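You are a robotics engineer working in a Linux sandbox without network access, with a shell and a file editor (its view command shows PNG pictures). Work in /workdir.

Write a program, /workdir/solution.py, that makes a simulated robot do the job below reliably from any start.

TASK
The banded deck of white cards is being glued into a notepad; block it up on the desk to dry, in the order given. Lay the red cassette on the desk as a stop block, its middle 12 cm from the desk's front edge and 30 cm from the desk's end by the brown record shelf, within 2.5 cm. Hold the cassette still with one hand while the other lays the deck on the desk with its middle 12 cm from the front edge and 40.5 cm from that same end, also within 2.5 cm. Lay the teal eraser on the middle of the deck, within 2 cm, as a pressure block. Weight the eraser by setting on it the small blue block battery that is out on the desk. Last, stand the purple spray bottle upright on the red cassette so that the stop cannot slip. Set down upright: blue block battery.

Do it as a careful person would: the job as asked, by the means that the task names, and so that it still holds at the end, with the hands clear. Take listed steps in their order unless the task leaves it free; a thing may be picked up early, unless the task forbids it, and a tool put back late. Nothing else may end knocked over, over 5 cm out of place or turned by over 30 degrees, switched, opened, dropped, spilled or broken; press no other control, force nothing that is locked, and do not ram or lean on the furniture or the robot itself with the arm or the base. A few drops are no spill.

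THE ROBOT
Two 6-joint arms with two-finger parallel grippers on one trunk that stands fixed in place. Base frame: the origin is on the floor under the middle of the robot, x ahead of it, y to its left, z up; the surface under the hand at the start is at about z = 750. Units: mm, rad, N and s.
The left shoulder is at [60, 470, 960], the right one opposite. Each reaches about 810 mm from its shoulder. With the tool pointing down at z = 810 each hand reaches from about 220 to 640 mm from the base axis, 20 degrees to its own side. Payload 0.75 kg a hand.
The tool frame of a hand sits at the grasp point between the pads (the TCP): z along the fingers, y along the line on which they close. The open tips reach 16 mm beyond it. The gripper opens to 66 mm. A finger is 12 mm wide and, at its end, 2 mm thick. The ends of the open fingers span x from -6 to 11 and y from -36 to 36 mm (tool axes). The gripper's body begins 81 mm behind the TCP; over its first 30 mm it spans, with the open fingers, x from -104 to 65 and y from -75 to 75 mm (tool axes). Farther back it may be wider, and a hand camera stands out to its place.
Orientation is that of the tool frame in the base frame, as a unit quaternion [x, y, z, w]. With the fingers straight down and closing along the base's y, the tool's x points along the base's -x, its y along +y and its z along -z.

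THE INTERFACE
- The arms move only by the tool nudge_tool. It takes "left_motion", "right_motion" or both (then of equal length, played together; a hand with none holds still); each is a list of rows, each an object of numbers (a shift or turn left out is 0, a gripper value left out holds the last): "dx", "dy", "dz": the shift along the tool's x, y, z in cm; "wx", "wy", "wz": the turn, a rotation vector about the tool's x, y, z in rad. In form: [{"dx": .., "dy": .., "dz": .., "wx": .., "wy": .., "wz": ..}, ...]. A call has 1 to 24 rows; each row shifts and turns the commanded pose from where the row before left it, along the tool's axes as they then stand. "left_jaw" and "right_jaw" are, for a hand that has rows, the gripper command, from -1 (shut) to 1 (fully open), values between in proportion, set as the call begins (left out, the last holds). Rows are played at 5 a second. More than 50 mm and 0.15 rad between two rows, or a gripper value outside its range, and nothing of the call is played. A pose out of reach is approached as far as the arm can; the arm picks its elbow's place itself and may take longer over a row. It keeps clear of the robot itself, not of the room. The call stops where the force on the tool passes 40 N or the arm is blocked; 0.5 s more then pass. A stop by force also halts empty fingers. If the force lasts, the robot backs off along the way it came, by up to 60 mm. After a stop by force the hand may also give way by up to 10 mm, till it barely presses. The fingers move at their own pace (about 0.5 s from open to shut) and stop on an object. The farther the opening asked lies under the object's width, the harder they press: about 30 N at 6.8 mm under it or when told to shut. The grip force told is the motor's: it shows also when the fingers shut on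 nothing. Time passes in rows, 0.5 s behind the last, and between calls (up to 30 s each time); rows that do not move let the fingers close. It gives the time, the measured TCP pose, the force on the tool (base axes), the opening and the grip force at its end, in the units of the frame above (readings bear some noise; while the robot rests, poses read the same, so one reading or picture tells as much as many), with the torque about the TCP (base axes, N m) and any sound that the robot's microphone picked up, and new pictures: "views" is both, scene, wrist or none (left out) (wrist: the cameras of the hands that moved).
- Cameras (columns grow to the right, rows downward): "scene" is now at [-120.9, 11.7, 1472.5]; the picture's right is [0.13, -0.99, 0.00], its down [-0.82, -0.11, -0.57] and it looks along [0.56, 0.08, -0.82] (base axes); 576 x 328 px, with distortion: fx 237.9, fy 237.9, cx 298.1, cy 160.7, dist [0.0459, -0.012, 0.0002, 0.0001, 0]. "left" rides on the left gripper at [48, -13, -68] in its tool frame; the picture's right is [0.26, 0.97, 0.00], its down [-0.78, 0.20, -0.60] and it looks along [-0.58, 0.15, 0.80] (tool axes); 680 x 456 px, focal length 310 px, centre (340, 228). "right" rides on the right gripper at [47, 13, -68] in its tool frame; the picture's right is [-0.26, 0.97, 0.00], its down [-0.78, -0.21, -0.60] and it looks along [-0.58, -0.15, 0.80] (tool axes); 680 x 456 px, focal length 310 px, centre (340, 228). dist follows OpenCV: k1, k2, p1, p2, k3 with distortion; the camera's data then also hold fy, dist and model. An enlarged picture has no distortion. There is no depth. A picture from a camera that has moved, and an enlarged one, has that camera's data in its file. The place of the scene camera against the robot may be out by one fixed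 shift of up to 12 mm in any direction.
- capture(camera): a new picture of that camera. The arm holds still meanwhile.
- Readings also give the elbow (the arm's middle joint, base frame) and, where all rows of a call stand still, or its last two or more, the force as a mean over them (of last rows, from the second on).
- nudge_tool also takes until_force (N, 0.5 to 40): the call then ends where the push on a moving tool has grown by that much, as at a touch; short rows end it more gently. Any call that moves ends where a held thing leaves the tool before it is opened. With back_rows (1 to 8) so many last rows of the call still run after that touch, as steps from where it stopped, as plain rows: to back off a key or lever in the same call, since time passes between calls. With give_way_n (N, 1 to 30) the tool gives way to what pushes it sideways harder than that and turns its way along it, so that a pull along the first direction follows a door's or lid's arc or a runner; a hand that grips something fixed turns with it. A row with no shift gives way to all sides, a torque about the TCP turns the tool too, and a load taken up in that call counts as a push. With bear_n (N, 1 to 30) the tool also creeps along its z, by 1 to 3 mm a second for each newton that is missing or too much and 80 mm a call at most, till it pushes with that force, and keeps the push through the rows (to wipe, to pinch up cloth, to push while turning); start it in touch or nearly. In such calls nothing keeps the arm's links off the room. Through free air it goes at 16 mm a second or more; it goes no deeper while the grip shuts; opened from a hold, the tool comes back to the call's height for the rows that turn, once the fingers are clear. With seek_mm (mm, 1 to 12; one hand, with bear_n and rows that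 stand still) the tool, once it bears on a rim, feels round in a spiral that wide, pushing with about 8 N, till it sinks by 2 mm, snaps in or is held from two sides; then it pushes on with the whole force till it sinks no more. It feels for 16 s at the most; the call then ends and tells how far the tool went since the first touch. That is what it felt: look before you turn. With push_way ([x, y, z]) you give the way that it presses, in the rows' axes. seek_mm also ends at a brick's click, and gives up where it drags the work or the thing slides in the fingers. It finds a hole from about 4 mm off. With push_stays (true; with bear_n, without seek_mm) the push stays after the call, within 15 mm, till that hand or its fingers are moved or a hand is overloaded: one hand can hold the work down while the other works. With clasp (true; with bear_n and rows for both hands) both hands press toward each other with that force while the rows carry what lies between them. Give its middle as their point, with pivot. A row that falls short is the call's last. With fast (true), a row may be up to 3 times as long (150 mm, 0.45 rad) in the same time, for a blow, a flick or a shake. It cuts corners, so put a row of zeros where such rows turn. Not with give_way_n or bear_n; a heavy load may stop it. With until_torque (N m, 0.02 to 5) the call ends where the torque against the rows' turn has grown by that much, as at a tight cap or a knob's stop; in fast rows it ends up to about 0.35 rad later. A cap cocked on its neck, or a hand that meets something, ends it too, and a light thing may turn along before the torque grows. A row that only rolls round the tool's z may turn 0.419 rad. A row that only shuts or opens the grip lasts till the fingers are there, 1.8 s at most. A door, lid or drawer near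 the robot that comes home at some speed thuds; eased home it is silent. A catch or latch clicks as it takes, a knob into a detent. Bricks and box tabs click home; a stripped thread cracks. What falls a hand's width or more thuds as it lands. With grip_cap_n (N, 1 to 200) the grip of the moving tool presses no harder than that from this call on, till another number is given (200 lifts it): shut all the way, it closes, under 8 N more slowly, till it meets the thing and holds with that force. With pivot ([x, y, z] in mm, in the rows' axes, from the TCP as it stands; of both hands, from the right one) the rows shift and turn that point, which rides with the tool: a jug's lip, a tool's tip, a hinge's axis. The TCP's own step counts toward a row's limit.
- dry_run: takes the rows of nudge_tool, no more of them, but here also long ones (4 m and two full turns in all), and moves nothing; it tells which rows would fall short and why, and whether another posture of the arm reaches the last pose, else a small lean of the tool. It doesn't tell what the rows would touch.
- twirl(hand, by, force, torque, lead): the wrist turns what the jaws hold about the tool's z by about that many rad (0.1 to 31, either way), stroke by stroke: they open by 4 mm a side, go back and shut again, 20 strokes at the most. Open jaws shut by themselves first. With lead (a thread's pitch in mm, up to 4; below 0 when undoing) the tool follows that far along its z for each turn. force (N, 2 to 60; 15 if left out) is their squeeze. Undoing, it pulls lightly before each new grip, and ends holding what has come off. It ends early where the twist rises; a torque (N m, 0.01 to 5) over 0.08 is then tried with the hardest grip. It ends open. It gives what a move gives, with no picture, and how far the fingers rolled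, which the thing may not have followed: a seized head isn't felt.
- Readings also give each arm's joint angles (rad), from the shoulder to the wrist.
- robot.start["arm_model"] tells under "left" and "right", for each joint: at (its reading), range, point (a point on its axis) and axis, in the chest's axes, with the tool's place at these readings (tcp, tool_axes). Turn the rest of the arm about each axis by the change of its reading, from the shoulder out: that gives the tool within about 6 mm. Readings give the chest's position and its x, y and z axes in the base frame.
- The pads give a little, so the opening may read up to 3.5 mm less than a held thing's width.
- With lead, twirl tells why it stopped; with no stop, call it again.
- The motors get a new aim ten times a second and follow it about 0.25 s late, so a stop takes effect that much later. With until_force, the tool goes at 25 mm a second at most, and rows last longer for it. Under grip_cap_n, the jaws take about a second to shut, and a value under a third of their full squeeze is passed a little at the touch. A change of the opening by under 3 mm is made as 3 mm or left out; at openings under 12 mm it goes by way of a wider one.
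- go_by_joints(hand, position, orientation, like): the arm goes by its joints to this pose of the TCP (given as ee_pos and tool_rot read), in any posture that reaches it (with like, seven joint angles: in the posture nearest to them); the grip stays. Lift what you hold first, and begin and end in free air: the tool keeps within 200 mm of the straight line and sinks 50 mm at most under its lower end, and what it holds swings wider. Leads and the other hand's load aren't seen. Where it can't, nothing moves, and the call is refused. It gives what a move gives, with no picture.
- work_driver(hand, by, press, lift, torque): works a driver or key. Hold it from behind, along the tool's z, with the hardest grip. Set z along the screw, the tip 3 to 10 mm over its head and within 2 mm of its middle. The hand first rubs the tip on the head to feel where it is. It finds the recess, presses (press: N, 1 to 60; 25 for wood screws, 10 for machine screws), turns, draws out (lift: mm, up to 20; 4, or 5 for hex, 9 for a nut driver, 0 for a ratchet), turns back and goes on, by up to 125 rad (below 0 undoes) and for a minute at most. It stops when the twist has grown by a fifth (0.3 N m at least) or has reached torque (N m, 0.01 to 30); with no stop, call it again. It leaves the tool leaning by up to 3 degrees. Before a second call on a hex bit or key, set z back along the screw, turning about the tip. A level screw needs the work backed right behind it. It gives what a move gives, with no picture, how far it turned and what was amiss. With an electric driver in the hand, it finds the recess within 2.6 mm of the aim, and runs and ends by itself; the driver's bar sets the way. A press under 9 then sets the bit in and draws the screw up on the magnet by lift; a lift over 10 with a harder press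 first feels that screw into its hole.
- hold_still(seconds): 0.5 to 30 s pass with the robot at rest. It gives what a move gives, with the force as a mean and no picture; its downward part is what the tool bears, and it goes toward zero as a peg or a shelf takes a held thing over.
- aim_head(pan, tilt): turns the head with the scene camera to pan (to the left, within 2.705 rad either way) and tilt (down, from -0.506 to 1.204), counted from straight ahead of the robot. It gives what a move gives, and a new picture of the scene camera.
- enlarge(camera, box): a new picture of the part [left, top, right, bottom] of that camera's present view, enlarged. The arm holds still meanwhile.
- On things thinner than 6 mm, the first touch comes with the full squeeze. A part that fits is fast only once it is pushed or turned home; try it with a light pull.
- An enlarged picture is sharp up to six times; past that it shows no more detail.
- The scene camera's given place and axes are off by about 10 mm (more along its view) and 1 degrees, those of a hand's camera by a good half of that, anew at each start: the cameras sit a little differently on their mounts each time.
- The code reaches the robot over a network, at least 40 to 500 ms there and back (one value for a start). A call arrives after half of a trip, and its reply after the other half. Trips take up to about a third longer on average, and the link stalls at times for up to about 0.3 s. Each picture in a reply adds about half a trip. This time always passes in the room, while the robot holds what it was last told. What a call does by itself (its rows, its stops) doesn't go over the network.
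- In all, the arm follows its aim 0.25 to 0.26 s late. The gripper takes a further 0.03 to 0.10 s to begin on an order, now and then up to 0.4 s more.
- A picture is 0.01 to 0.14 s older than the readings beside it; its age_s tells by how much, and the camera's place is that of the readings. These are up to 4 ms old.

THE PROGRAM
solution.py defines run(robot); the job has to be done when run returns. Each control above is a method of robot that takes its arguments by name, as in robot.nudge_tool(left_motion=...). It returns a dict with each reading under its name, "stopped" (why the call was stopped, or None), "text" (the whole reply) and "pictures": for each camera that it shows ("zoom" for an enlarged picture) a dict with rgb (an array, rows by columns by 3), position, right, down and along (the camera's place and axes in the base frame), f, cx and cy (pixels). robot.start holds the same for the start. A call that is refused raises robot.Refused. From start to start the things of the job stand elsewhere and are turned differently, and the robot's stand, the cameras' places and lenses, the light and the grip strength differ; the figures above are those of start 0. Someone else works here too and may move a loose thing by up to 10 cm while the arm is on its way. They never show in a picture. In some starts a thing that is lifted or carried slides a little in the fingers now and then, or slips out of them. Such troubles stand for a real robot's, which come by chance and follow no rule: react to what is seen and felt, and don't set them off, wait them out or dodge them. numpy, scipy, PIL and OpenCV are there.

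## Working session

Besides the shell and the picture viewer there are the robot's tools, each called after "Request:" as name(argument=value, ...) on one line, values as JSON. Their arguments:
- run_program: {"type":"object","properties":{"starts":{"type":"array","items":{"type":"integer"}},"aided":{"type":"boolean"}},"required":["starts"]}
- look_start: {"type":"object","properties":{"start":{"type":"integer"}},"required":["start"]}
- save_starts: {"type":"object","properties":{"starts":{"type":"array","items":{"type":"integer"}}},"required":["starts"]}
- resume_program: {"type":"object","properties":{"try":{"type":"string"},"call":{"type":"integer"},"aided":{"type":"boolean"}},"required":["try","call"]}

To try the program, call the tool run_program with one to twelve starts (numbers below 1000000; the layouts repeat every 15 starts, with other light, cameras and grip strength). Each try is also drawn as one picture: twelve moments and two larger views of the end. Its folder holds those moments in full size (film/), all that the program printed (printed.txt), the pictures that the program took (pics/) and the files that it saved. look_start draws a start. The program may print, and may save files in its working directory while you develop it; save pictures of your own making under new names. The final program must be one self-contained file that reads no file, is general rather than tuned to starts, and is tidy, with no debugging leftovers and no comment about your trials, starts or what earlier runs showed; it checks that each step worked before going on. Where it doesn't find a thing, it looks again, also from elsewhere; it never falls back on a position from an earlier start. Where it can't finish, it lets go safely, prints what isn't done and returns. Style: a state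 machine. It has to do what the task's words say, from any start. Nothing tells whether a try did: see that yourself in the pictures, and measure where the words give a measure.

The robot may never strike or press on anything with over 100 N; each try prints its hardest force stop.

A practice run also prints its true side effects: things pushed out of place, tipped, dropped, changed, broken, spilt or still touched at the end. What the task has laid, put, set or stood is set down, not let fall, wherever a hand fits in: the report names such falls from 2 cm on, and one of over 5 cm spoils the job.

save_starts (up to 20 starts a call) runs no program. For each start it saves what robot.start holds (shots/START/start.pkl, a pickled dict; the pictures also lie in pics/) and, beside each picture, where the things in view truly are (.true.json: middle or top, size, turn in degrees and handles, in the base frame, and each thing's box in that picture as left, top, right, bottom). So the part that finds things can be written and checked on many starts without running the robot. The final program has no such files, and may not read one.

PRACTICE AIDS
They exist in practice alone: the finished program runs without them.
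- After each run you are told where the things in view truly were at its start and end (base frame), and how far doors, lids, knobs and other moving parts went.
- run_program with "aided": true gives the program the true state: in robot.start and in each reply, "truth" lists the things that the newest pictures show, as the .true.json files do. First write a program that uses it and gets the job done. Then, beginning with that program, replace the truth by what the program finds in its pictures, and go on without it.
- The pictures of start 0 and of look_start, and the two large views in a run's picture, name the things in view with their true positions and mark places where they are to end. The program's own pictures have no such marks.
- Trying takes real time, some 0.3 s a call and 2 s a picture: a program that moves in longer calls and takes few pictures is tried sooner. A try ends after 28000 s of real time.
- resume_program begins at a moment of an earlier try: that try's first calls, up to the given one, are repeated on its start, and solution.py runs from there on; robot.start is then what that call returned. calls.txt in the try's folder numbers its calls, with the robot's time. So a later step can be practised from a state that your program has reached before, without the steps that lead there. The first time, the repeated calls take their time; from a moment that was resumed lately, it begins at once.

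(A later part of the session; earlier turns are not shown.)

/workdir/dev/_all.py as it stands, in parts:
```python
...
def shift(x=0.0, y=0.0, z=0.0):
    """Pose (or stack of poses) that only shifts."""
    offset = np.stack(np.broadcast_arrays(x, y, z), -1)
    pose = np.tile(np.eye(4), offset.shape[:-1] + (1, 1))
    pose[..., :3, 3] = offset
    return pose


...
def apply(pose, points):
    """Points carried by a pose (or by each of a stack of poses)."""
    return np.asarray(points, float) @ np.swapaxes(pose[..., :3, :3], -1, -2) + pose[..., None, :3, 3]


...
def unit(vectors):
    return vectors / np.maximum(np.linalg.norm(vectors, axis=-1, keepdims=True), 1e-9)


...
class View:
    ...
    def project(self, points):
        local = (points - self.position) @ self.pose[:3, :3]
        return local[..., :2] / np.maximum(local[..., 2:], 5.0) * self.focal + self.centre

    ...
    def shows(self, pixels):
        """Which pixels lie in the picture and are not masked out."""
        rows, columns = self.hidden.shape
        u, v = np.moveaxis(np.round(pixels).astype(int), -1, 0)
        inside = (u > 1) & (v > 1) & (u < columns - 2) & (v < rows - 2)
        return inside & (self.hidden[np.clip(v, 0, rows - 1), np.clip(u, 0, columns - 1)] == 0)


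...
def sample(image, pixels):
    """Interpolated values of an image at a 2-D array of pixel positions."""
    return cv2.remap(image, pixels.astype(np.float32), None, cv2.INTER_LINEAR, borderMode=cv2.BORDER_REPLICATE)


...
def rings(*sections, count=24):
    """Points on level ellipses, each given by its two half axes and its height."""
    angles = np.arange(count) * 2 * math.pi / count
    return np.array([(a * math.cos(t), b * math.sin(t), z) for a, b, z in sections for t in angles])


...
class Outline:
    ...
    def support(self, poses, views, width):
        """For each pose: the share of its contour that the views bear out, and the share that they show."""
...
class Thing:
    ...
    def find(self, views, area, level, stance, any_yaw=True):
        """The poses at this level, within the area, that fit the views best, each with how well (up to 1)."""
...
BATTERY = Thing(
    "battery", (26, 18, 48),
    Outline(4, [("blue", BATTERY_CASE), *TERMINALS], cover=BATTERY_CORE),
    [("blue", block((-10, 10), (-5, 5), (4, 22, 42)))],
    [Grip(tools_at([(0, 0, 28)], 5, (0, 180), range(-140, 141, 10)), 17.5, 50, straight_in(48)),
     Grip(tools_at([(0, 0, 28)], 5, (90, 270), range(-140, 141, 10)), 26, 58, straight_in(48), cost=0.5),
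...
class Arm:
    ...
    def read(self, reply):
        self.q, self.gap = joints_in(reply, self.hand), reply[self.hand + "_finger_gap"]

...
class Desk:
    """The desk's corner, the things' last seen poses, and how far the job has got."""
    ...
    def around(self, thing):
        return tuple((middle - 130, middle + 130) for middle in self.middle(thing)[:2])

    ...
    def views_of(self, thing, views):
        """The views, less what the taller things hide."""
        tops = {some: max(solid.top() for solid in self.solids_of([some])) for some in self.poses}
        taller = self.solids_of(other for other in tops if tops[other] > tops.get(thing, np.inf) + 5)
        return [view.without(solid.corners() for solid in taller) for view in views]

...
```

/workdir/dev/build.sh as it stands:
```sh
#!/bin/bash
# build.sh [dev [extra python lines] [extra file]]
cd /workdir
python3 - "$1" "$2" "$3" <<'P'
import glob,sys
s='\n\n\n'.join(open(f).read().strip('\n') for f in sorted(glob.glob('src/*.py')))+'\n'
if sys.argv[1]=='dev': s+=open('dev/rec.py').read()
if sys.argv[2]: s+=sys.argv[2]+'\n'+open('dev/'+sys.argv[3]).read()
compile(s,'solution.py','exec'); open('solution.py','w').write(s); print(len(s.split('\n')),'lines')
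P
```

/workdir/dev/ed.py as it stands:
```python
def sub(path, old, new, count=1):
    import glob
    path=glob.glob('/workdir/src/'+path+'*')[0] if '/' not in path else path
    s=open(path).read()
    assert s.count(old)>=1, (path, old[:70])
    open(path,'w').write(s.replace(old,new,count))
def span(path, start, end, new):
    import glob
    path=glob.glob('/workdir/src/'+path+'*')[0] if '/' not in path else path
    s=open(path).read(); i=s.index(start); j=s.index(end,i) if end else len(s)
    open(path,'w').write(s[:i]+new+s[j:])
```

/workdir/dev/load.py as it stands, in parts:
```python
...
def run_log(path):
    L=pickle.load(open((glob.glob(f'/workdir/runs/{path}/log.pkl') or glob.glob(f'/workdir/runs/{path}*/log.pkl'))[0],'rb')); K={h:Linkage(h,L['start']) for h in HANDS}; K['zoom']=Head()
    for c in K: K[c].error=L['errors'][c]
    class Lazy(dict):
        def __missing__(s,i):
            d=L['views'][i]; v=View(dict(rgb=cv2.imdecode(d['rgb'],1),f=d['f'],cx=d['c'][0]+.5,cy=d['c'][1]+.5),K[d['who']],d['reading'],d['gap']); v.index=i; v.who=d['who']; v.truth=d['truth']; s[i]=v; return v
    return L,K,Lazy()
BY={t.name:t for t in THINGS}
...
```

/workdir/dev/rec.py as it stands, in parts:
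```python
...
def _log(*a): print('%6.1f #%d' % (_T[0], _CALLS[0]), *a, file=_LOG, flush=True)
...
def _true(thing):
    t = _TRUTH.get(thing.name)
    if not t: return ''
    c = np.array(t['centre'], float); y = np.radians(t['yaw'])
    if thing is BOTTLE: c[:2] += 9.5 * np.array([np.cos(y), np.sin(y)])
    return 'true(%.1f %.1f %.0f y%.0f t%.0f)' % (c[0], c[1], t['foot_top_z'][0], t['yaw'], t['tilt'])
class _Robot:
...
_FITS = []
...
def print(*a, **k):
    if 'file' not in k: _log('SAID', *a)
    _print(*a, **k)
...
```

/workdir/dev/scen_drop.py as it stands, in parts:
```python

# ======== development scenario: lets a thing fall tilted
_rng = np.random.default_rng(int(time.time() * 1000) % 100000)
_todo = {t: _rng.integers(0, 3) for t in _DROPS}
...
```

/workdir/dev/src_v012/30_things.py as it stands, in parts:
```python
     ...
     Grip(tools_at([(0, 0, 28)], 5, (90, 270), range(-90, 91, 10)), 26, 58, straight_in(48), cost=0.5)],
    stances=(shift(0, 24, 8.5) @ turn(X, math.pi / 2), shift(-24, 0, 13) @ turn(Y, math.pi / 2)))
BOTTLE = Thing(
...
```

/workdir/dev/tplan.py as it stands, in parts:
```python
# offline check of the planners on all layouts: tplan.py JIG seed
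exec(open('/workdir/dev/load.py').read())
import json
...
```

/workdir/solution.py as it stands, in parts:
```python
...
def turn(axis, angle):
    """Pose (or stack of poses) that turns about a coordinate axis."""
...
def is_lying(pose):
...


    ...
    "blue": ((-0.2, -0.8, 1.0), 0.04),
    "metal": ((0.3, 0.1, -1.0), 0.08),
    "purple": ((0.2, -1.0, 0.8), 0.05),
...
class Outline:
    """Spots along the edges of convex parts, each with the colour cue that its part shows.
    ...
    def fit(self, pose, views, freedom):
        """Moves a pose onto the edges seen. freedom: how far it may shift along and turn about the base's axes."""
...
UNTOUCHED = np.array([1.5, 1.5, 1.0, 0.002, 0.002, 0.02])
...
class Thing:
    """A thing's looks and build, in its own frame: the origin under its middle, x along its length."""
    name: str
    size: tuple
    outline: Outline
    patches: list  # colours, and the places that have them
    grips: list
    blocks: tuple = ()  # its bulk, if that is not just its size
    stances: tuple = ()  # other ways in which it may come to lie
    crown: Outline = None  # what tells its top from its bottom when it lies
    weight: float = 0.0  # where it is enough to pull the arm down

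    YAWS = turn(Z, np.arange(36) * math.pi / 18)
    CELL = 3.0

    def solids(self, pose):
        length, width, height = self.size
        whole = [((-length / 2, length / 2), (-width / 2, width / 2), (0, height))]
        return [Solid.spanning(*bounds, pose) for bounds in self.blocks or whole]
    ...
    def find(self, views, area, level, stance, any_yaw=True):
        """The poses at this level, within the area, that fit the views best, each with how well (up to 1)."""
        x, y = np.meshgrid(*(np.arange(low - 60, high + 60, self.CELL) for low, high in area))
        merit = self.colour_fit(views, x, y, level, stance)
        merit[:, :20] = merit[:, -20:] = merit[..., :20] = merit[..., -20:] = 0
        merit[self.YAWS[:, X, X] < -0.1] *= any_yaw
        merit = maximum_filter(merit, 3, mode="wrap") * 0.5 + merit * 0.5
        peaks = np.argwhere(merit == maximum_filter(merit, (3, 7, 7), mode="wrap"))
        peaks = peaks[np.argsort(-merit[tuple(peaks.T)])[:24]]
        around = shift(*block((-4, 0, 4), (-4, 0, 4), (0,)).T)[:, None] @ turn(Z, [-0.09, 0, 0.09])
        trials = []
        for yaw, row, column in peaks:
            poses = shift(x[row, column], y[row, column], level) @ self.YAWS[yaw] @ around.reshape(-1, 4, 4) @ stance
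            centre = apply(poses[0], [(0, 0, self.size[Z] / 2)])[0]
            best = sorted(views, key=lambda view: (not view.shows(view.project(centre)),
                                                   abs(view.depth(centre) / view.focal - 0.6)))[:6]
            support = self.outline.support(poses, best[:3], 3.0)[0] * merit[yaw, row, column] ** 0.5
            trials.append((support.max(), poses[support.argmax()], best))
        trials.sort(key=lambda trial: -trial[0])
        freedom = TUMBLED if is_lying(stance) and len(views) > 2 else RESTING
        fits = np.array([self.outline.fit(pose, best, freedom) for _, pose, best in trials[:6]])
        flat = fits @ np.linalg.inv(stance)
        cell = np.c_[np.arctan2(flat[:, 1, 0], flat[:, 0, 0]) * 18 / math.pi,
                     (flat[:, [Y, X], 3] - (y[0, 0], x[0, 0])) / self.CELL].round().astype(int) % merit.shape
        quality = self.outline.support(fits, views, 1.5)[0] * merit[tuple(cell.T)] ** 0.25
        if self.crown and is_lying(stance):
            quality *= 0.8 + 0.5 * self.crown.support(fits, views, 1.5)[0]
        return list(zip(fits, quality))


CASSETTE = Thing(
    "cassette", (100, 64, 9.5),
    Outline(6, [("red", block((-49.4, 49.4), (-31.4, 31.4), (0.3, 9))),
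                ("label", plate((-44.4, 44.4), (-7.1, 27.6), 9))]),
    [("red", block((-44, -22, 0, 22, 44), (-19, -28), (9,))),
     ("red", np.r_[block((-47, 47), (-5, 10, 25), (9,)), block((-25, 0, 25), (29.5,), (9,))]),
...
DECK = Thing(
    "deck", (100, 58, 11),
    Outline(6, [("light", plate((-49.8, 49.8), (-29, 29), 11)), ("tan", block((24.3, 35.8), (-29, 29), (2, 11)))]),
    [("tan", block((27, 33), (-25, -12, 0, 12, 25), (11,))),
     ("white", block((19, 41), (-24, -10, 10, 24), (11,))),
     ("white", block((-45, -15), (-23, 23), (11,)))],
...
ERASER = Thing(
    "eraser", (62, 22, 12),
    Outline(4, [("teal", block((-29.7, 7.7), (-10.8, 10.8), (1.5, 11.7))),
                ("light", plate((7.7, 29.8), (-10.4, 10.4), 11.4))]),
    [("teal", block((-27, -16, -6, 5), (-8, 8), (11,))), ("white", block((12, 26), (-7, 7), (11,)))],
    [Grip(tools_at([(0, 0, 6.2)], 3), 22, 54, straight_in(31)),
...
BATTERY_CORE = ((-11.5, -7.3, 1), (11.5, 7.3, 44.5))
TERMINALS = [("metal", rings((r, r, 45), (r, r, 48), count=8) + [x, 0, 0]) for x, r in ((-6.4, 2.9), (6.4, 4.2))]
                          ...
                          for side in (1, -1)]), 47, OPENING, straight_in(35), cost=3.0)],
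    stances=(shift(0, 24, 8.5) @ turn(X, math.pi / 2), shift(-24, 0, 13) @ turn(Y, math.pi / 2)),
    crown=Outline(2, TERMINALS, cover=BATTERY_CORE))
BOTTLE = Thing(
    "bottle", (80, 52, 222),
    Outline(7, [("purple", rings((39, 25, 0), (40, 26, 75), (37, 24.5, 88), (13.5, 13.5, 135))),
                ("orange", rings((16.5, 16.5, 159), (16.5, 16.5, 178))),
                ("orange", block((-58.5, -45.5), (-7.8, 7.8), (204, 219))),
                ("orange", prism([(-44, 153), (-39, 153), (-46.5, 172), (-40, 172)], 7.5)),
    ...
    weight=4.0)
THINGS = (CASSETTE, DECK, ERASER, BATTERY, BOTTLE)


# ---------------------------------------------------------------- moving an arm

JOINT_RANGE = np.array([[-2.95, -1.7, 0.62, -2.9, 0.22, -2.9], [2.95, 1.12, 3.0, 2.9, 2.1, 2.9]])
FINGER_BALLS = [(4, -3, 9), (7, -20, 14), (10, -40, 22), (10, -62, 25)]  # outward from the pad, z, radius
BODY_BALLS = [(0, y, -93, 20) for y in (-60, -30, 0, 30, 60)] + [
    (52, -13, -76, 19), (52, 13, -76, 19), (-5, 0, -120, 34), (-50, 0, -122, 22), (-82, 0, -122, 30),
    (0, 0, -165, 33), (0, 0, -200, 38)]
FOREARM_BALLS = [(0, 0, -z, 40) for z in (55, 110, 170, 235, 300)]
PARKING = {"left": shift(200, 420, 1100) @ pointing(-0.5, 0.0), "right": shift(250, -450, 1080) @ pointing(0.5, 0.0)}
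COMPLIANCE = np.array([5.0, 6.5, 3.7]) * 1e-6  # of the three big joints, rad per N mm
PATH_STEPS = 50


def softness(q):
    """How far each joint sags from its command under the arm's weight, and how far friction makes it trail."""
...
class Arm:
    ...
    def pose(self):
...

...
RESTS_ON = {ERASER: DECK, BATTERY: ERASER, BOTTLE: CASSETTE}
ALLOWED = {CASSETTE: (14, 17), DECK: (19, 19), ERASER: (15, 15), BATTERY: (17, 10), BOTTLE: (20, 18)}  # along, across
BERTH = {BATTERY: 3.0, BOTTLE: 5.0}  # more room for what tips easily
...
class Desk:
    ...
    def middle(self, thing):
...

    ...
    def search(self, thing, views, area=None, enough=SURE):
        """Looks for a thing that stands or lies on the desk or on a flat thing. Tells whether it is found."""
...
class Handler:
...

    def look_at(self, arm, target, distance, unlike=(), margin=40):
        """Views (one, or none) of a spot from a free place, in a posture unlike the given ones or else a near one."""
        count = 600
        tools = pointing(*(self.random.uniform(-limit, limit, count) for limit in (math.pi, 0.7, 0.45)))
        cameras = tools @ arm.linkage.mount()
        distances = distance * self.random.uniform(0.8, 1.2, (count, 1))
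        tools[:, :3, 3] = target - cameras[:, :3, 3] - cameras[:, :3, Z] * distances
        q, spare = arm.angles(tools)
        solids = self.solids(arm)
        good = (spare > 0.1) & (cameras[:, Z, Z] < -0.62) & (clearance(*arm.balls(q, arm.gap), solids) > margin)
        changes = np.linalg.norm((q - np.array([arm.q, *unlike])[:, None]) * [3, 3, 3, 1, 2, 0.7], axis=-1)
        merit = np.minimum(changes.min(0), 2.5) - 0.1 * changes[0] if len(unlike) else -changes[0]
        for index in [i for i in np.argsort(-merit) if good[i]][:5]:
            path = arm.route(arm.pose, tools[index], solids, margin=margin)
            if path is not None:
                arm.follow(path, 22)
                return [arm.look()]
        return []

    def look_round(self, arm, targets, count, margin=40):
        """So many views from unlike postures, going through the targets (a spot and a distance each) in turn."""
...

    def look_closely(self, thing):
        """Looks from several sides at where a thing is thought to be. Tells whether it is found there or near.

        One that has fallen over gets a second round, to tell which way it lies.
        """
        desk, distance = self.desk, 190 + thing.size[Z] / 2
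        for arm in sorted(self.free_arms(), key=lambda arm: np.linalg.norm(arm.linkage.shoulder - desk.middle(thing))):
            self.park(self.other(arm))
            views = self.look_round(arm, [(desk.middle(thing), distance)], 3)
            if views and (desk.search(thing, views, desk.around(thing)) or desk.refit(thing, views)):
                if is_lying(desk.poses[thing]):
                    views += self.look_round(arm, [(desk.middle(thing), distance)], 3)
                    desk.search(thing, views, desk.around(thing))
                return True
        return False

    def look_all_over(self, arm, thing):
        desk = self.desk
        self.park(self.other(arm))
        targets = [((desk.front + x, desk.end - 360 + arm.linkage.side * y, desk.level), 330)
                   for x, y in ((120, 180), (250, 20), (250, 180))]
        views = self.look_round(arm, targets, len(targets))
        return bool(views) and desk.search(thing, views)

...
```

View /workdir/view/w.png

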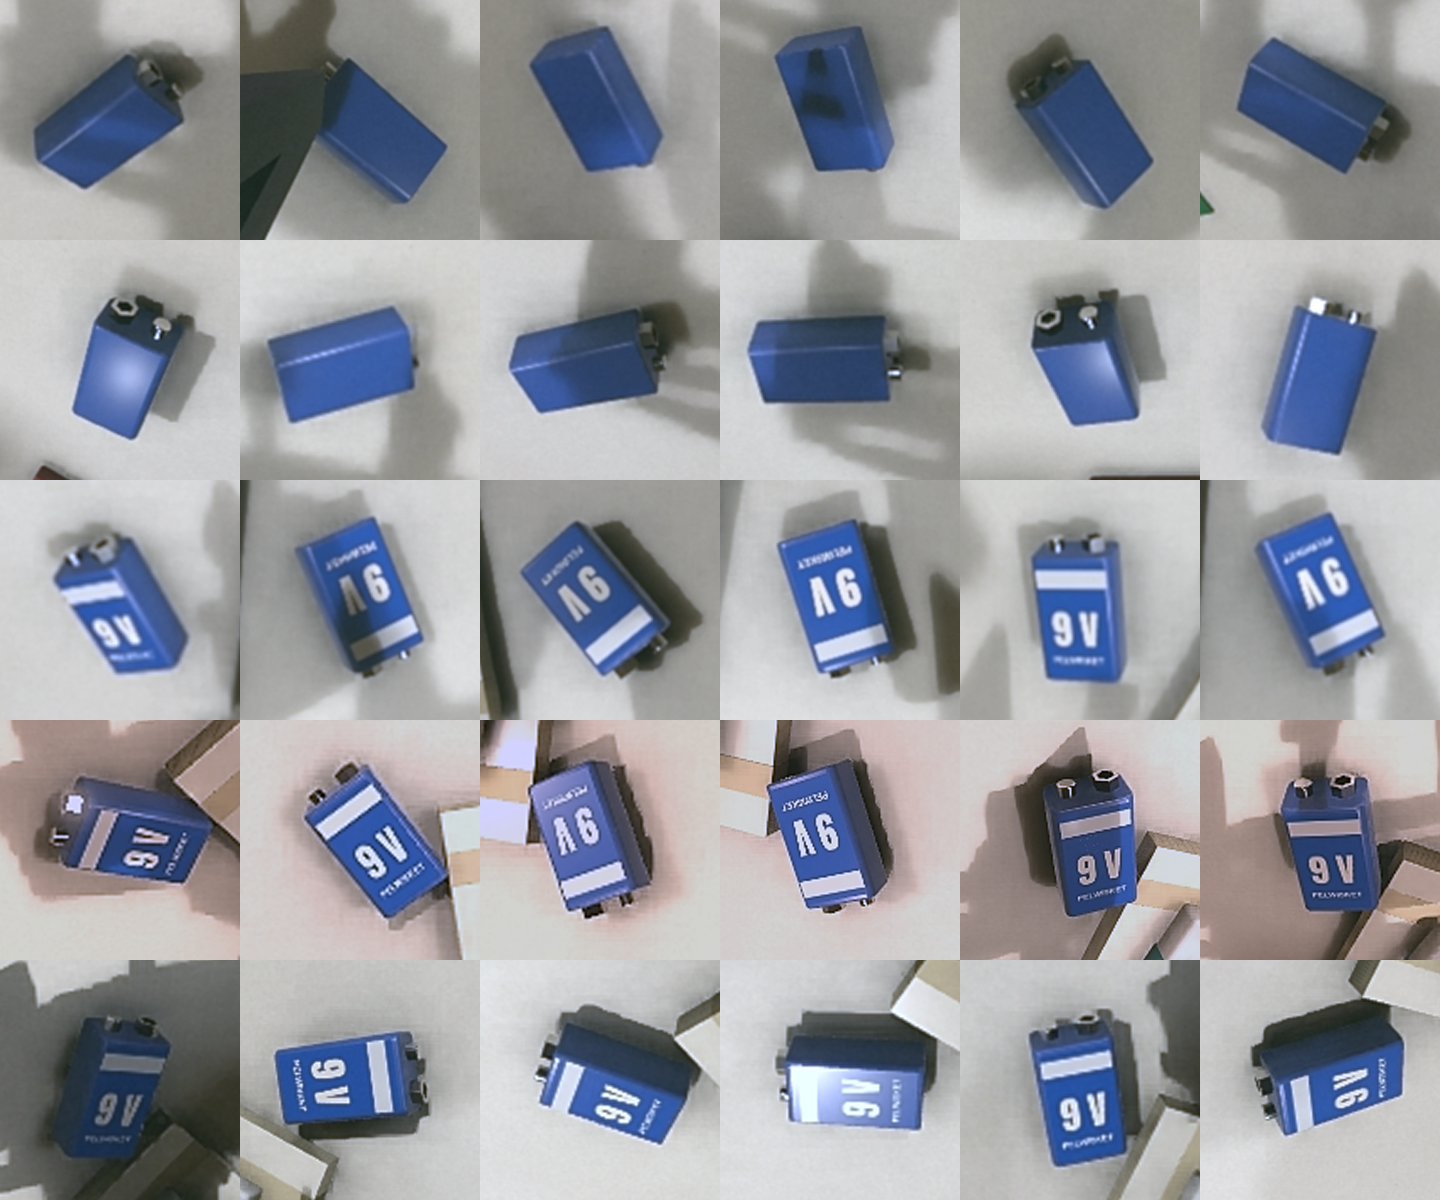

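```bash
cd /workdir && cat > /tmp/b.py <<'E'
exec(open('/workdir/dev/load.py').read())
END=np.concatenate([rings((r,r,0),count=6)+[x,0,0] for x in(-6.4,6.4) for r in (0.8,2.2)])
def plain(P,views):
    out=[]
    for z,s in ((45,1),(0.5,-1)):
        pl=apply(P,END+[0,0,z]); w=0; m=0
        for v in views:
            c=max(s*unit(v.position-pl.mean(0))@P[:3,2],0)**3
            px=v.project(pl)[None]; rgb=sample(v.balanced,px)[0]; seen=v.shows(px)[0]
            b=(rgb[:,2]-rgb[:,0])/(rgb[:,2]+rgb[:,0]+0.02)
            w+=c*seen.mean(); m+=c*(seen*b).mean()
        out.append((m/(w+1e-6),w))
    return out
for path in sorted(glob.glob('/workdir/runs/01[14]_start*/log.pkl')):
    run=path.split('/')[-2]; L,K,V=run_log(run); D=Desk(); D.front,D.end,D.level=L['desk']; D.doubtful=set()
    for what,n,vs,P,ok in L['fits']:
        if what=='search' and n=='battery' and len(vs) in(3,6):
            t=L['views'][vs[-1]]['truth'].get('battery')
            if t and t['tilt']>10:
                views=[V[i] for i in vs]; D.poses[BATTERY]=shift(*t['centre'][:2],D.level); vv=D.views_of(BATTERY,views)
                print(run,vs,t['centre'],t['yaw'],t['tilt'],t['foot_top_z'])
                for st in BATTERY.stances:
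                    F=sorted(BATTERY.find(vv,D.around(BATTERY),D.level,st),key=lambda f:-f[1])
                    for Q,q in F[:2]:
                        tilt=np.degrees(np.arccos(min(1,(Q@np.linalg.inv(st))[2,2])))
                        print('     q %.2f sup %.2f tilt %2.0f'%(q,BATTERY.outline.support(Q[None],vv,1.5)[0][0],tilt),(apply(Q,[(0,0,24)])[0]-t['centre']).round(),Q[:3,2].round(1),'top %.2f (%.2f) bottom %.2f (%.2f)'%sum(plain(Q,vv),()))
        if what!='load' and ok: D.poses[BY[n]]=P
E
python3 /tmp/b.py
```

```text
011_start30 [61, 62, 63] [358.0, -51.0, 767.0] 124.0 75 [750.0, 784.0]
     q 0.90 sup 0.91 tilt 20 [ 6. -3. -2.] [-0.8 -0.6  0.3] top 0.18 (0.46) bottom 0.00 (0.00)
     q 0.51 sup 0.85 tilt 20 [ 8. -2. -2.] [ 0.8  0.6 -0.3] top 0.00 (0.00) bottom 0.17 (0.45)
     q 0.57 sup 0.68 tilt 23 [ 7. -3. -1.] [-0.8 -0.5  0.1] top 0.15 (0.22) bottom 0.00 (0.00)
     q 0.50 sup 0.67 tilt 20 [10. -2. -1.] [ 0.8  0.5 -0.1] top 0.00 (0.00) bottom 0.14 (0.24)
011_start30 [64, 65, 66] [358.0, -51.0, 767.0] 124.0 75 [750.0, 784.0]
     q 0.87 sup 0.88 tilt 18 [ 7. -4. -1.] [-0.8 -0.6  0.3] top 0.21 (0.22) bottom 0.00 (0.00)
     q 0.86 sup 0.88 tilt 17 [ 7. -4. -1.] [-0.8 -0.6  0.3] top 0.21 (0.22) bottom 0.00 (0.00)
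     q 0.76 sup 0.80 tilt  5 [ 8. -5. -2.] [-0.7 -0.7  0.1] top 0.19 (0.06) bottom 0.00 (0.00)
     q 0.64 sup 0.74 tilt  3 [10. -1. -1.] [0.7 0.7 0. ] top 0.00 (0.00) bottom 0.19 (0.02)
011_start31 [78, 79, 80] [566.0, 53.0, 759.0] 108.0 90 [750.0, 767.0]
     q 0.75 sup 0.82 tilt 11 [ 1. -4. -5.] [-1.  -0.2  0.1] top 0.27 (0.13) bottom 0.00 (0.00)
     q 0.62 sup 0.86 tilt 10 [ 3. -3. -5.] [ 1.   0.2 -0.1] top 0.00 (0.00) bottom 0.27 (0.14)
     q 0.69 sup 0.79 tilt 16 [ 3. -3. -2.] [0.9 0.3 0.1] top 0.00 (0.00) bottom 0.29 (0.03)
     q 0.65 sup 0.76 tilt 15 [ 1. -4. -4.] [-0.9 -0.3 -0.1] top 0.26 (0.01) bottom 0.00 (0.00)
011_start34 [58, 59, 60] [426.0, 4.0, 759.0] -170.0 90 [750.0, 767.0]
     q 0.85 sup 0.90 tilt  1 [-7.  0.  0.] [ 0.1 -1.  -0. ] top 0.00 (0.00) bottom 0.20 (0.04)
     q 0.64 sup 0.79 tilt  4 [-8.  3.  0.] [-0.1  1.  -0. ] top 0.20 (0.03) bottom 0.12 (0.00)
     q 0.66 sup 0.74 tilt 16 [-6.  1.  7.] [ 0.2 -1.   0. ] top 0.22 (0.00) bottom 0.27 (0.04)
     q 0.43 sup 0.55 tilt  5 [-10.   3.   5.] [-0.2  1.   0. ] top 0.28 (0.05) bottom 0.00 (0.00)
011_start36 [69, 70, 71] [389.0, -43.0, 759.0] 79.0 90 [750.0, 767.0]
     q 0.93 sup 0.90 tilt  3 [1. 2. 4.] [ 1.  -0.2 -0. ] top 0.06 (0.01) bottom 0.13 (0.03)
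     q 0.65 sup 0.79 tilt  6 [-1.  3.  3.] [-1.   0.2  0.1] top 0.14 (0.05) bottom 0.05 (0.00)
     q 0.81 sup 0.83 tilt 29 [2. 2. 5.] [ 1.  -0.2 -0. ] top 0.12 (0.01) bottom 0.23 (0.03)
     q 0.64 sup 0.79 tilt 28 [-1.  2.  5.] [-1.   0.2  0.1] top 0.24 (0.04) bottom 0.13 (0.00)
011_start36 [86, 87, 88] [423.0, -173.0, 759.0] -89.0 90 [750.0, 767.0]
     q 1.02 sup 0.92 tilt  2 [3. 3. 0.] [-1. -0.  0.] top 0.10 (0.03) bottom 0.00 (0.00)
     q 0.57 sup 0.81 tilt  1 [ 6.  3. -0.] [1. 0. 0.] top 0.00 (0.00) bottom 0.10 (0.02)
     q 0.82 sup 0.82 tilt 18 [3. 3. 6.] [-1.  -0.  -0.1] top 0.24 (0.01) bottom 0.00 (0.00)
     q 0.58 sup 0.77 tilt 18 [6. 3. 6.] [1.  0.  0.1] top 0.00 (0.00) bottom 0.23 (0.01)
011_start37 [59, 60, 61] [463.0, 113.0, 763.0] 1.0 90 [750.0, 776.0]
     q 0.77 sup 0.82 tilt 20 [-2. -1.  2.] [-0.  1.  0.] top 0.08 (0.06) bottom 0.03 (0.00)
     q 0.58 sup 0.77 tilt 11 [-1. -4.  2.] [ 0. -1. -0.] top 0.07 (0.00) bottom 0.08 (0.05)
     q 0.57 sup 0.71 tilt 27 [-1. -1.  1.] [-0.   1.   0.1] top 0.10 (0.07) bottom 0.00 (0.00)
     q 0.55 sup 0.69 tilt 30 [-2. -1.  1.] [-0.   1.   0.1] top 0.08 (0.06) bottom 0.00 (0.00)
011_start37 [74, 75, 76] [474.0, 100.0, 759.0] 1.0 90 [750.0, 767.0]
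     q 0.71 sup 0.84 tilt 12 [-0. -1.  2.] [0. 1. 0.] top 0.07 (0.01) bottom 0.24 (0.04)
     q 0.61 sup 0.81 tilt 11 [-0. -3.  2.] [-0. -1.  0.] top 0.24 (0.05) bottom 0.05 (0.00)
     q 0.62 sup 0.73 tilt 17 [-0. -2.  2.] [-0.  1. -0.] top 0.20 (0.01) bottom 0.18 (0.04)
     q 0.50 sup 0.68 tilt 17 [-0. -4.  2.] [ 0. -1.  0.] top 0.19 (0.04) bottom 0.18 (0.01)
011_start43 [54, 55, 56] [383.0, 18.0, 759.0] -18.0 90 [750.0, 767.0]
     q 1.08 sup 0.93 tilt  3 [ 0. -0. -1.] [-0.3 -1.  -0. ] top 0.17 (0.00) bottom 0.12 (0.00)
     q 1.08 sup 0.93 tilt  2 [ 0. -0. -0.] [-0.3 -1.  -0. ] top 0.20 (0.00) bottom 0.11 (0.00)
     q 0.83 sup 0.82 tilt 14 [-0. -1.  0.] [-0.1 -1.  -0.2] top 0.00 (0.00) bottom 0.30 (0.06)
     q 0.70 sup 0.74 tilt  3 [ 1.  2. -0.] [ 0.5  0.9 -0. ] top 0.00 (0.00) bottom 0.19 (0.01)
014_start31 [67, 68, 69] [548.0, 93.0, 759.0] -159.0 90 [750.0, 767.0]
     q 0.83 sup 0.86 tilt  8 [ 1. -5. -2.] [-0.4  0.9  0.1] top 0.10 (0.08) bottom 0.23 (0.01)
     q 0.75 sup 0.85 tilt  6 [ 2. -5. -3.] [-0.4  0.9  0.1] top 0.12 (0.08) bottom 0.20 (0.01)
     q 0.75 sup 0.84 tilt 18 [ 3. -5. -5.] [-0.3  0.9 -0.1] top 0.07 (0.00) bottom 0.19 (0.10)
     q 0.66 sup 0.80 tilt 12 [ 2. -7. -3.] [ 0.5 -0.9 -0.1] top 0.19 (0.00) bottom 0.15 (0.10)
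014_start31 [67, 68, 69, 70, 71, 72] [548.0, 93.0, 759.0] -159.0 90 [750.0, 767.0]
     q 0.71 sup 0.82 tilt  3 [ 2. -4. -4.] [-0.4  0.9  0. ] top 0.03 (0.05) bottom 0.23 (0.05)
     q 0.70 sup 0.83 tilt  3 [ 3. -7. -4.] [ 0.3 -0.9  0. ] top 0.23 (0.07) bottom 0.02 (0.03)
     q 0.87 sup 0.88 tilt 27 [ 1. -5. -3.] [-0.3  0.9 -0.1] top 0.08 (0.02) bottom 0.22 (0.12)
     q 0.80 sup 0.85 tilt 25 [ 2. -5. -5.] [-0.4  0.9  0. ] top 0.10 (0.07) bottom 0.13 (0.03)
014_start31 [95, 96, 97] [398.0, 239.0, 759.0] -170.0 90 [750.0, 767.0]
     q 0.79 sup 0.85 tilt  4 [ 3. -7. -2.] [ 0.2 -1.  -0. ] top 0.00 (0.00) bottom 0.10 (0.29)
     q 0.71 sup 0.78 tilt  5 [ 3. -4. -2.] [-0.2  1.   0. ] top 0.09 (0.28) bottom 0.11 (0.00)
     q 0.60 sup 0.67 tilt 11 [ 2. -3. -3.] [-0.3  0.9  0.2] top 0.13 (0.49) bottom 0.00 (0.00)
     q 0.59 sup 0.73 tilt 40 [ 2. -5. -1.] [-0.2  1.   0. ] top 0.13 (0.29) bottom 0.08 (0.00)
014_start31 [95, 96, 97, 98, 99, 100] [398.0, 239.0, 759.0] -170.0 90 [750.0, 767.0]
     q 0.81 sup 0.86 tilt  4 [ 3. -7. -2.] [ 0.2 -1.  -0. ] top 0.05 (0.00) bottom 0.07 (0.64)
     q 0.67 sup 0.75 tilt  4 [ 3. -4. -2.] [-0.2  1.   0. ] top 0.06 (0.63) bottom 0.11 (0.00)
     q 0.54 sup 0.68 tilt  7 [ 6. -8. -5.] [ 0.1 -1.   0.1] top 0.03 (0.00) bottom 0.08 (0.41)
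     q 0.53 sup 0.63 tilt 11 [ 3. -7. -3.] [ 0.   1.  -0.2] top 0.09 (0.28) bottom 0.10 (0.03)
014_start37 [63, 64, 65] [486.0, -12.0, 759.0] -152.0 90 [750.0, 767.0]
     q 0.79 sup 0.83 tilt  2 [-0. -0.  1.] [ 0.5 -0.9 -0. ] top 0.10 (0.08) bottom 0.28 (0.00)
     q 0.78 sup 0.84 tilt  3 [-0.  0.  1.] [ 0.5 -0.9 -0. ] top 0.10 (0.07) bottom 0.28 (0.00)
     q 0.66 sup 0.72 tilt  9 [-1. -0.  1.] [ 0.4 -0.9  0. ] top 0.12 (0.12) bottom 0.28 (0.00)
     q 0.62 sup 0.65 tilt  3 [-1. -0.  2.] [ 0.6 -0.8 -0. ] top 0.11 (0.03) bottom 0.32 (0.00)
014_start37 [63, 64, 65, 66, 67, 68] [486.0, -12.0, 759.0] -152.0 90 [750.0, 767.0]
     q 0.79 sup 0.85 tilt  6 [-0.  0.  2.] [ 0.4 -0.9  0. ] top 0.12 (0.15) bottom 0.22 (0.00)
     q 0.62 sup 0.82 tilt  7 [-1.  2.  2.] [-0.5  0.9 -0. ] top 0.25 (0.00) bottom 0.11 (0.14)
     q 0.59 sup 0.79 tilt 30 [-3.  2.  5.] [-0.5  0.9  0. ] top 0.26 (0.00) bottom 0.19 (0.12)
     q 0.56 sup 0.61 tilt  1 [-4. -1.  6.] [ 0.5 -0.9  0. ] top 0.23 (0.12) bottom 0.26 (0.00)
014_start38 [63, 64, 65] [418.0, -155.0, 759.0] -153.0 90 [750.0, 767.0]
     q 0.79 sup 0.86 tilt  2 [-4. -0. -2.] [ 0.4 -0.9 -0. ] top 0.04 (0.03) bottom 0.00 (0.00)
     q 0.49 sup 0.81 tilt  3 [-6.  2. -2.] [-0.5  0.9  0. ] top 0.00 (0.00) bottom 0.05 (0.03)
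     q 0.58 sup 0.70 tilt  7 [-6. -1.  2.] [ 0.5 -0.9 -0.1] top 0.11 (0.03) bottom 0.00 (0.00)
     q 0.54 sup 0.76 tilt 10 [-7.  2.  3.] [-0.4  0.9  0.1] top 0.00 (0.00) bottom 0.13 (0.02)
014_start38 [63, 64, 65, 66, 67, 68] [418.0, -155.0, 759.0] -153.0 90 [750.0, 767.0]
     q 0.75 sup 0.81 tilt  3 [-4. -0. -1.] [ 0.5 -0.9  0. ] top -0.01 (0.34) bottom 0.00 (0.00)
     q 0.63 sup 0.85 tilt  4 [-6.  2. -1.] [-0.5  0.9 -0. ] top 0.00 (0.00) bottom -0.00 (0.34)
     q 0.54 sup 0.69 tilt 15 [-7.  1.  3.] [-0.5  0.9  0. ] top 0.12 (0.00) bottom 0.09 (0.33)
     q 0.54 sup 0.65 tilt 10 [-5. -1.  3.] [ 0.5 -0.9 -0. ] top 0.13 (0.31) bottom 0.10 (0.00)
014_start42 [57, 58, 59] [336.0, -140.0, 759.0] 120.0 90 [750.0, 767.0]
     q 0.81 sup 0.82 tilt  1 [ 4.  1. -2.] [-0.9 -0.5  0. ] top 0.09 (0.07) bottom 0.00 (0.00)
     q 0.64 sup 0.81 tilt  1 [ 6.  2. -2.] [ 0.9  0.5 -0. ] top 0.00 (0.00) bottom 0.08 (0.07)
     q 0.66 sup 0.73 tilt 13 [ 4.  1. -2.] [-0.7 -0.6 -0.2] top 0.14 (0.02) bottom 0.31 (0.00)
     q 0.62 sup 0.71 tilt 13 [ 4.  0. -1.] [-0.9 -0.4 -0.1] top 0.15 (0.00) bottom 0.00 (0.00)
014_start42 [57, 58, 59, 60, 61, 62] [336.0, -140.0, 759.0] 120.0 90 [750.0, 767.0]
     q 0.93 sup 0.88 tilt  2 [ 4.  1. -2.] [-0.9 -0.5  0. ] top 0.10 (0.15) bottom 0.00 (0.00)
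     q 0.72 sup 0.85 tilt  1 [ 6.  2. -2.] [ 0.9  0.5 -0. ] top 0.00 (0.00) bottom 0.08 (0.12)
     q 0.68 sup 0.80 tilt 20 [ 7.  3. -2.] [0.8 0.6 0.1] top 0.12 (0.01) bottom 0.17 (0.04)
     q 0.64 sup 0.71 tilt  6 [4. 6. 2.] [ 0.9  0.5 -0. ] top 0.00 (0.00) bottom 0.26 (0.14)
```

```bash
cd /workdir && cp -r src dev/src_v014 && cat > /tmp/e.py <<'E'
exec(open('/workdir/dev/ed.py').read())
sub('30',"""    crown: Outline = None  # what tells its top from its bottom when it lies
""","")
sub('30',"""        if self.crown and is_lying(stance):
            quality *= 0.8 + 0.5 * self.crown.support(fits, views, 1.5)[0]
        return list(zip(fits, quality))""","""        return list(zip(fits, quality * flat[:, Z, Z] ** 2))""")
sub('30',"""    stances=(shift(0, 24, 8.5) @ turn(X, math.pi / 2), shift(-24, 0, 13) @ turn(Y, math.pi / 2)),
    crown=Outline(2, TERMINALS, cover=BATTERY_CORE))""","""    stances=(shift(0, 24, 8.5) @ turn(X, math.pi / 2), shift(-24, 0, 13) @ turn(Y, math.pi / 2)))""")
sub('30',"""THINGS = (CASSETTE, DECK, ERASER, BATTERY, BOTTLE)""",'''THINGS = (CASSETTE, DECK, ERASER, BATTERY, BOTTLE)


def right_end_up(pose, views):
    """A lying battery's pose, or the one end for end: the bottom is plain blue, the top bears the terminals."""
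    spots = np.concatenate([rings((r, r, 45), count=6) + [x, 0, 0] for x in (-6.4, 6.4) for r in (0.8, 2.2)])

    def blueness(pose):
        values, weights = [0.16], [0.3]  # an end that no view shows counts as halfway
        for view in views:
            pixels = view.project(apply(BATTERY.outline.fit(pose, [view], 2 * UNTOUCHED), spots))
            red, _, blue = sample(view.balanced, pixels[None])[0].T
            values += list((blue - red) / (blue + red + 0.02))
            weights += list(view.shows(pixels) * max(unit(view.position - pose[:3, 3]) @ pose[:3, Z], 0) ** 4)
        return np.average(values, weights=weights)

    return min((pose, pose @ shift(z=45.5) @ turn(Y, math.pi)), key=blueness)''')
sub('60',"""    def look_at(self, arm, target, distance, unlike=(), margin=40):
        \"\"\"Views (one, or none) of a spot from a free place, in a posture unlike the given ones or else a near one.\"\"\"""","""    def look_at(self, arm, target, distance, unlike=(), margin=40, along=(0, 0, 0)):
        \"\"\"Views (one, or none) of a spot from a free place, in a posture unlike the given ones or else a near one,
        and as far as may be along a direction.\"\"\"""")
sub('60',"""        for index in [i for i in np.argsort(-merit) if good[i]][:5]:""","""        for index in [i for i in np.argsort(-merit - 10 * cameras[:, :3, Z] @ along) if good[i]][:5]:""")
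sub('60',"""        One that has fallen over gets a second round, to tell which way it lies.""","""        One that has fallen over is also looked at from both its ends, to tell which way it lies.""")
sub('60',"""                    views += self.look_round(arm, [(desk.middle(thing), distance)], 3)
                    desk.search(thing, views, desk.around(thing))
                return True""","""                    for way in np.outer((1, -1), desk.poses[thing][:3, Z]):
                        views += self.look_at(arm, desk.middle(thing), distance, along=way)
                    desk.search(thing, views, desk.around(thing))
                if thing is BATTERY and is_lying(desk.poses[thing]):
                    desk.poses[thing] = right_end_up(desk.poses[thing], views)
                return True""")
sub('60',"""        return bool(views) and desk.search(thing, views)""","""        return bool(views) and desk.search(thing, views) and self.look_closely(thing)""")
sub('50',"CASSETTE: (14, 17)","CASSETTE: (18, 18)")
sub('20','"metal": ((0.3, 0.1, -1.0), 0.08)','"metal": ((0.5, 0.2, -1.0), 0.08)')
E
python3 /tmp/e.py && cat >> dev/rec.py <<'E'
_reu = right_end_up
def right_end_up(pose, views):
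    o = _reu(pose, views); _log('SAID right end', [v.index for v in views], 'flipped' if o is not pose else 'kept', o[:3, 2].round(2), [round(float(unit(v.position - o[:3, 3]) @ o[:3, 2]), 2) for v in views]); _FITS.append(('end', 'battery', [v.index for v in views], o, True)); return o
E
dev/build.sh dev "_DROPS=[BATTERY]; _TILT=0.6" scen_drop.py && python3 -c "import ast;ast.parse(open('solution.py').read())" && sed -n 1,200p dev/tplan.py | head -70
```

```text
1889 lines
# offline check of the planners on all layouts: tplan.py JIG seed
exec(open('/workdir/dev/load.py').read())
import json
class R:
    class Refused(Exception): pass
rng=np.random.default_rng(int(sys.argv[2]) if len(sys.argv)>2 else 0); jig=int(sys.argv[1])
def follow(a,path,pace,rest=1): a.q=path[-1]
Arm.follow=follow
def set_gap(a,g): a.gap=min(g,66)
Arm.set_gap=set_gap
Arm.look=lambda a,*x,**k:None; Arm.press_down=lambda a,*x,**k:None; Arm.nudge=lambda a,*x,**k:None
Handler.watch=lambda s:None; Handler.overview=lambda s:None; Handler.check_load=lambda s,p:None
def refit(d,t,*a,**k): d.doubtful.discard(t); return 1.0
Desk.refit=refit; Handler.seek=lambda s,t:s.desk.doubtful.discard(t)
_pick=Handler.pick_up
def pick(s,p):
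    a=p.arm; T=s.desk.poses[p.thing]@p.tool
    s.out.append(('(%d %d)'%tuple(s.desk.poses[p.thing][:2,3]) if s.errand.spots is not None else '')+'%s%s:%s%d %d°'%('' if s.errand.spots is None else 'aside ',p.thing.name[:4],a.hand[0],p.thing.grips.index(p.grip),round(np.degrees(np.arccos(min(1,-T[2,2]))))))
    a.set_gap=lambda g:set_gap(a,g or p.grip.width); _pick(s,p); del a.set_gap
Handler.pick_up=pick
_h=Handler.hold_cassette
def h(s,a,k):
    _h(s,a,k); s.out.append('hold %d°'%(round(np.degrees(np.arccos(min(1,-a.pose[2,2]))))))
Handler.hold_cassette=h
for s in (map(int,sys.argv[3].split(',')) if len(sys.argv)>3 else range(15)):
    rng=np.random.default_rng([int(sys.argv[2]),s]); r=R(); r.start=pickle.load(open(f'/workdir/shots/{s}/start.pkl','rb'))
    th=[t for g in glob.glob(f'/workdir/shots/{s}/**/*.true.json',recursive=True) for t in json.load(open(g))['things']]
    J=Job(r); D=J.desk; J.out=[]
    d=[t for t in th if t['name']=='desk front']; m=[t for t in th if t['name']=='card reader']
    D.front,D.end=(d[0]['top'][0]-145,d[0]['top'][1]+1050) if d else (m[0]['centre'][0]-385,m[0]['centre'][1]+450)
    for t in THINGS:
        c=sorted([x for x in th if x['name']==NAMES[t.name]],key=lambda x:x['centre'][0])[0]; D.poses[t]=tpose(c)@shift(9.5 if t is BOTTLE else 0)
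    moved=''
    if jig>=5:
        t=BATTERY if jig==5 else BOTTLE; n=THINGS.index(t)
        for u in THINGS[:n]: D.poses[u]=D.goals(u)[rng.integers(2)]
        D.laid=THINGS[:n]; A,B=D.poses[t][:3,3],D.mark(t)[:3,3]
        while True:
            c=A+(B-A)*rng.uniform(0,1)**1.5; a=rng.uniform(0,6.28)
            P=shift(c[0],c[1],750)@turn(Z,a)@shift(0,-(30 if jig==5 else 125)+rng.normal(0,10))@turn(Z,rng.normal(0,.4))@t.stances[0]
            if jig==6 and rng.random()<.5: P=P@turn(Z,math.pi)
            pts=apply(P,t.bulk)
            if clearance(pts,0.,D.solids([t])[1:])>1 and pts[:,0].min()>D.front+5 and pts[:,1].max()<D.end+40: break
        D.poses[t]=P; moved='%s(%d %d top%d)'%(t.name,*D.middle(t)[:2],np.degrees(np.arctan2(P[1,2],P[0,2])))
    elif jig:
        t=THINGS[rng.integers(5)] if jig==1 else BOTTLE if jig in(2,3) else BATTERY
        while True:
            a=rng.uniform(0,6.28); P=shift(*(rng.uniform(50,100)*np.array([np.cos(a),np.sin(a)])))@D.poses[t]@turn(Z,rng.uniform(-.5,.5))
            if jig>2: P=P@turn(Z,rng.uniform(0,6.28))@t.stances[rng.integers(2)]
            pts=apply(P,t.bulk)
            if clearance(pts,0.,D.solids([t])[1:])>15 and pts[:,0].min()>D.front+5 and pts[:,1].max()<D.end-5 and pts[:,0].max()<D.front+365: break
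        D.poses[t]=P; moved='%s(%d %d y%d)'%(t.name,*P[:2,3],np.degrees(yaw_of(P)))
    for a in J.arms: a.q=a.linkage.motor_angles(PARKING[a.hand])
    D.doubtful=set(); J.surveyed=True; J.survey=lambda:State.CHOOSE
    said=[]; print0=print
    def print(*a): J.out.append('"'+' '.join(map(str,a))+'"')
    t0=time.time(); J.run(); print=print0
    print(s,moved,' | '.join(J.out)[:330],'%.0fs'%(time.time()-t0),flush=True)
```

```bash
cd /workdir && grep -n '"blue": ((\|"metal": ((' dev/src_v012/20_view.py src/20_view.py; cat dev/refits.py | head -30
```

```text
dev/src_v012/20_view.py:11:    "blue": ((-0.7, -0.3, 1.0), 0.05),
dev/src_v012/20_view.py:12:    "metal": ((0.7, 0.3, -1.0), 0.08),
dev/src_v012/20_view.py:23:    "blue": ((0.398, 0.525, 0.752), 0.09, 0.1),
src/20_view.py:10:    "blue": ((-0.2, -0.8, 1.0), 0.04),
src/20_view.py:11:    "metal": ((0.5, 0.2, -1.0), 0.08),
src/20_view.py:22:    "blue": ((0.398, 0.525, 0.752), 0.09, 0.1),
import re,glob,sys,numpy as np
rows=[]
for d in sorted(sum((glob.glob(f'/workdir/runs/{p}*') for p in sys.argv[1].split(',')),[])):
    try: L=open(d+'/dbg.txt').read().split('\n')
    except Exception: continue
    st='SURVEY'
    for l in L:
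        m=re.match(r' *[\d.]+ #\d+ ([A-Z_]{4,})',l)
        if m and m.group(1) not in('PLAN','TRULY','SAID','SOUND','NOPLAN','STOPPED'): st=m.group(1)
        m=re.search(r'refit (\w+) \[(.*?)\] (\w+) \((\S+) (\S+) (\S+) y(\S+) t(\S+)\) true\((\S+) (\S+) (\S+) y(\S+) t(\S+)\) sup (\S+) shown (\S+)',l)
        if m:
            g=m.groups(); rows.append((st,g[0],len(g[1].split(',')),g[2]=='True',np.hypot(float(g[3])-float(g[8]),float(g[4])-float(g[9])),float(g[13]),float(g[14]),float(g[12]),d[-12:],l[:12]))
for key in sorted({r[:3] for r in rows}):
    R=[r for r in rows if r[:3]==key and r[7]<5]; ok=[r for r in R if r[3]]
    if ok: print(key,len(R),'ok',len(ok),'err',np.percentile([r[4] for r in ok],[50,90,100]).round(1),'sup',np.percentile([r[5] for r in ok],[0,10,50]).round(2),'shown',np.percentile([r[6] for r in ok],[0,10,50]).round(2))
for r in rows:
    if r[3] and r[4]>7 and r[7]<5: print(r)
```

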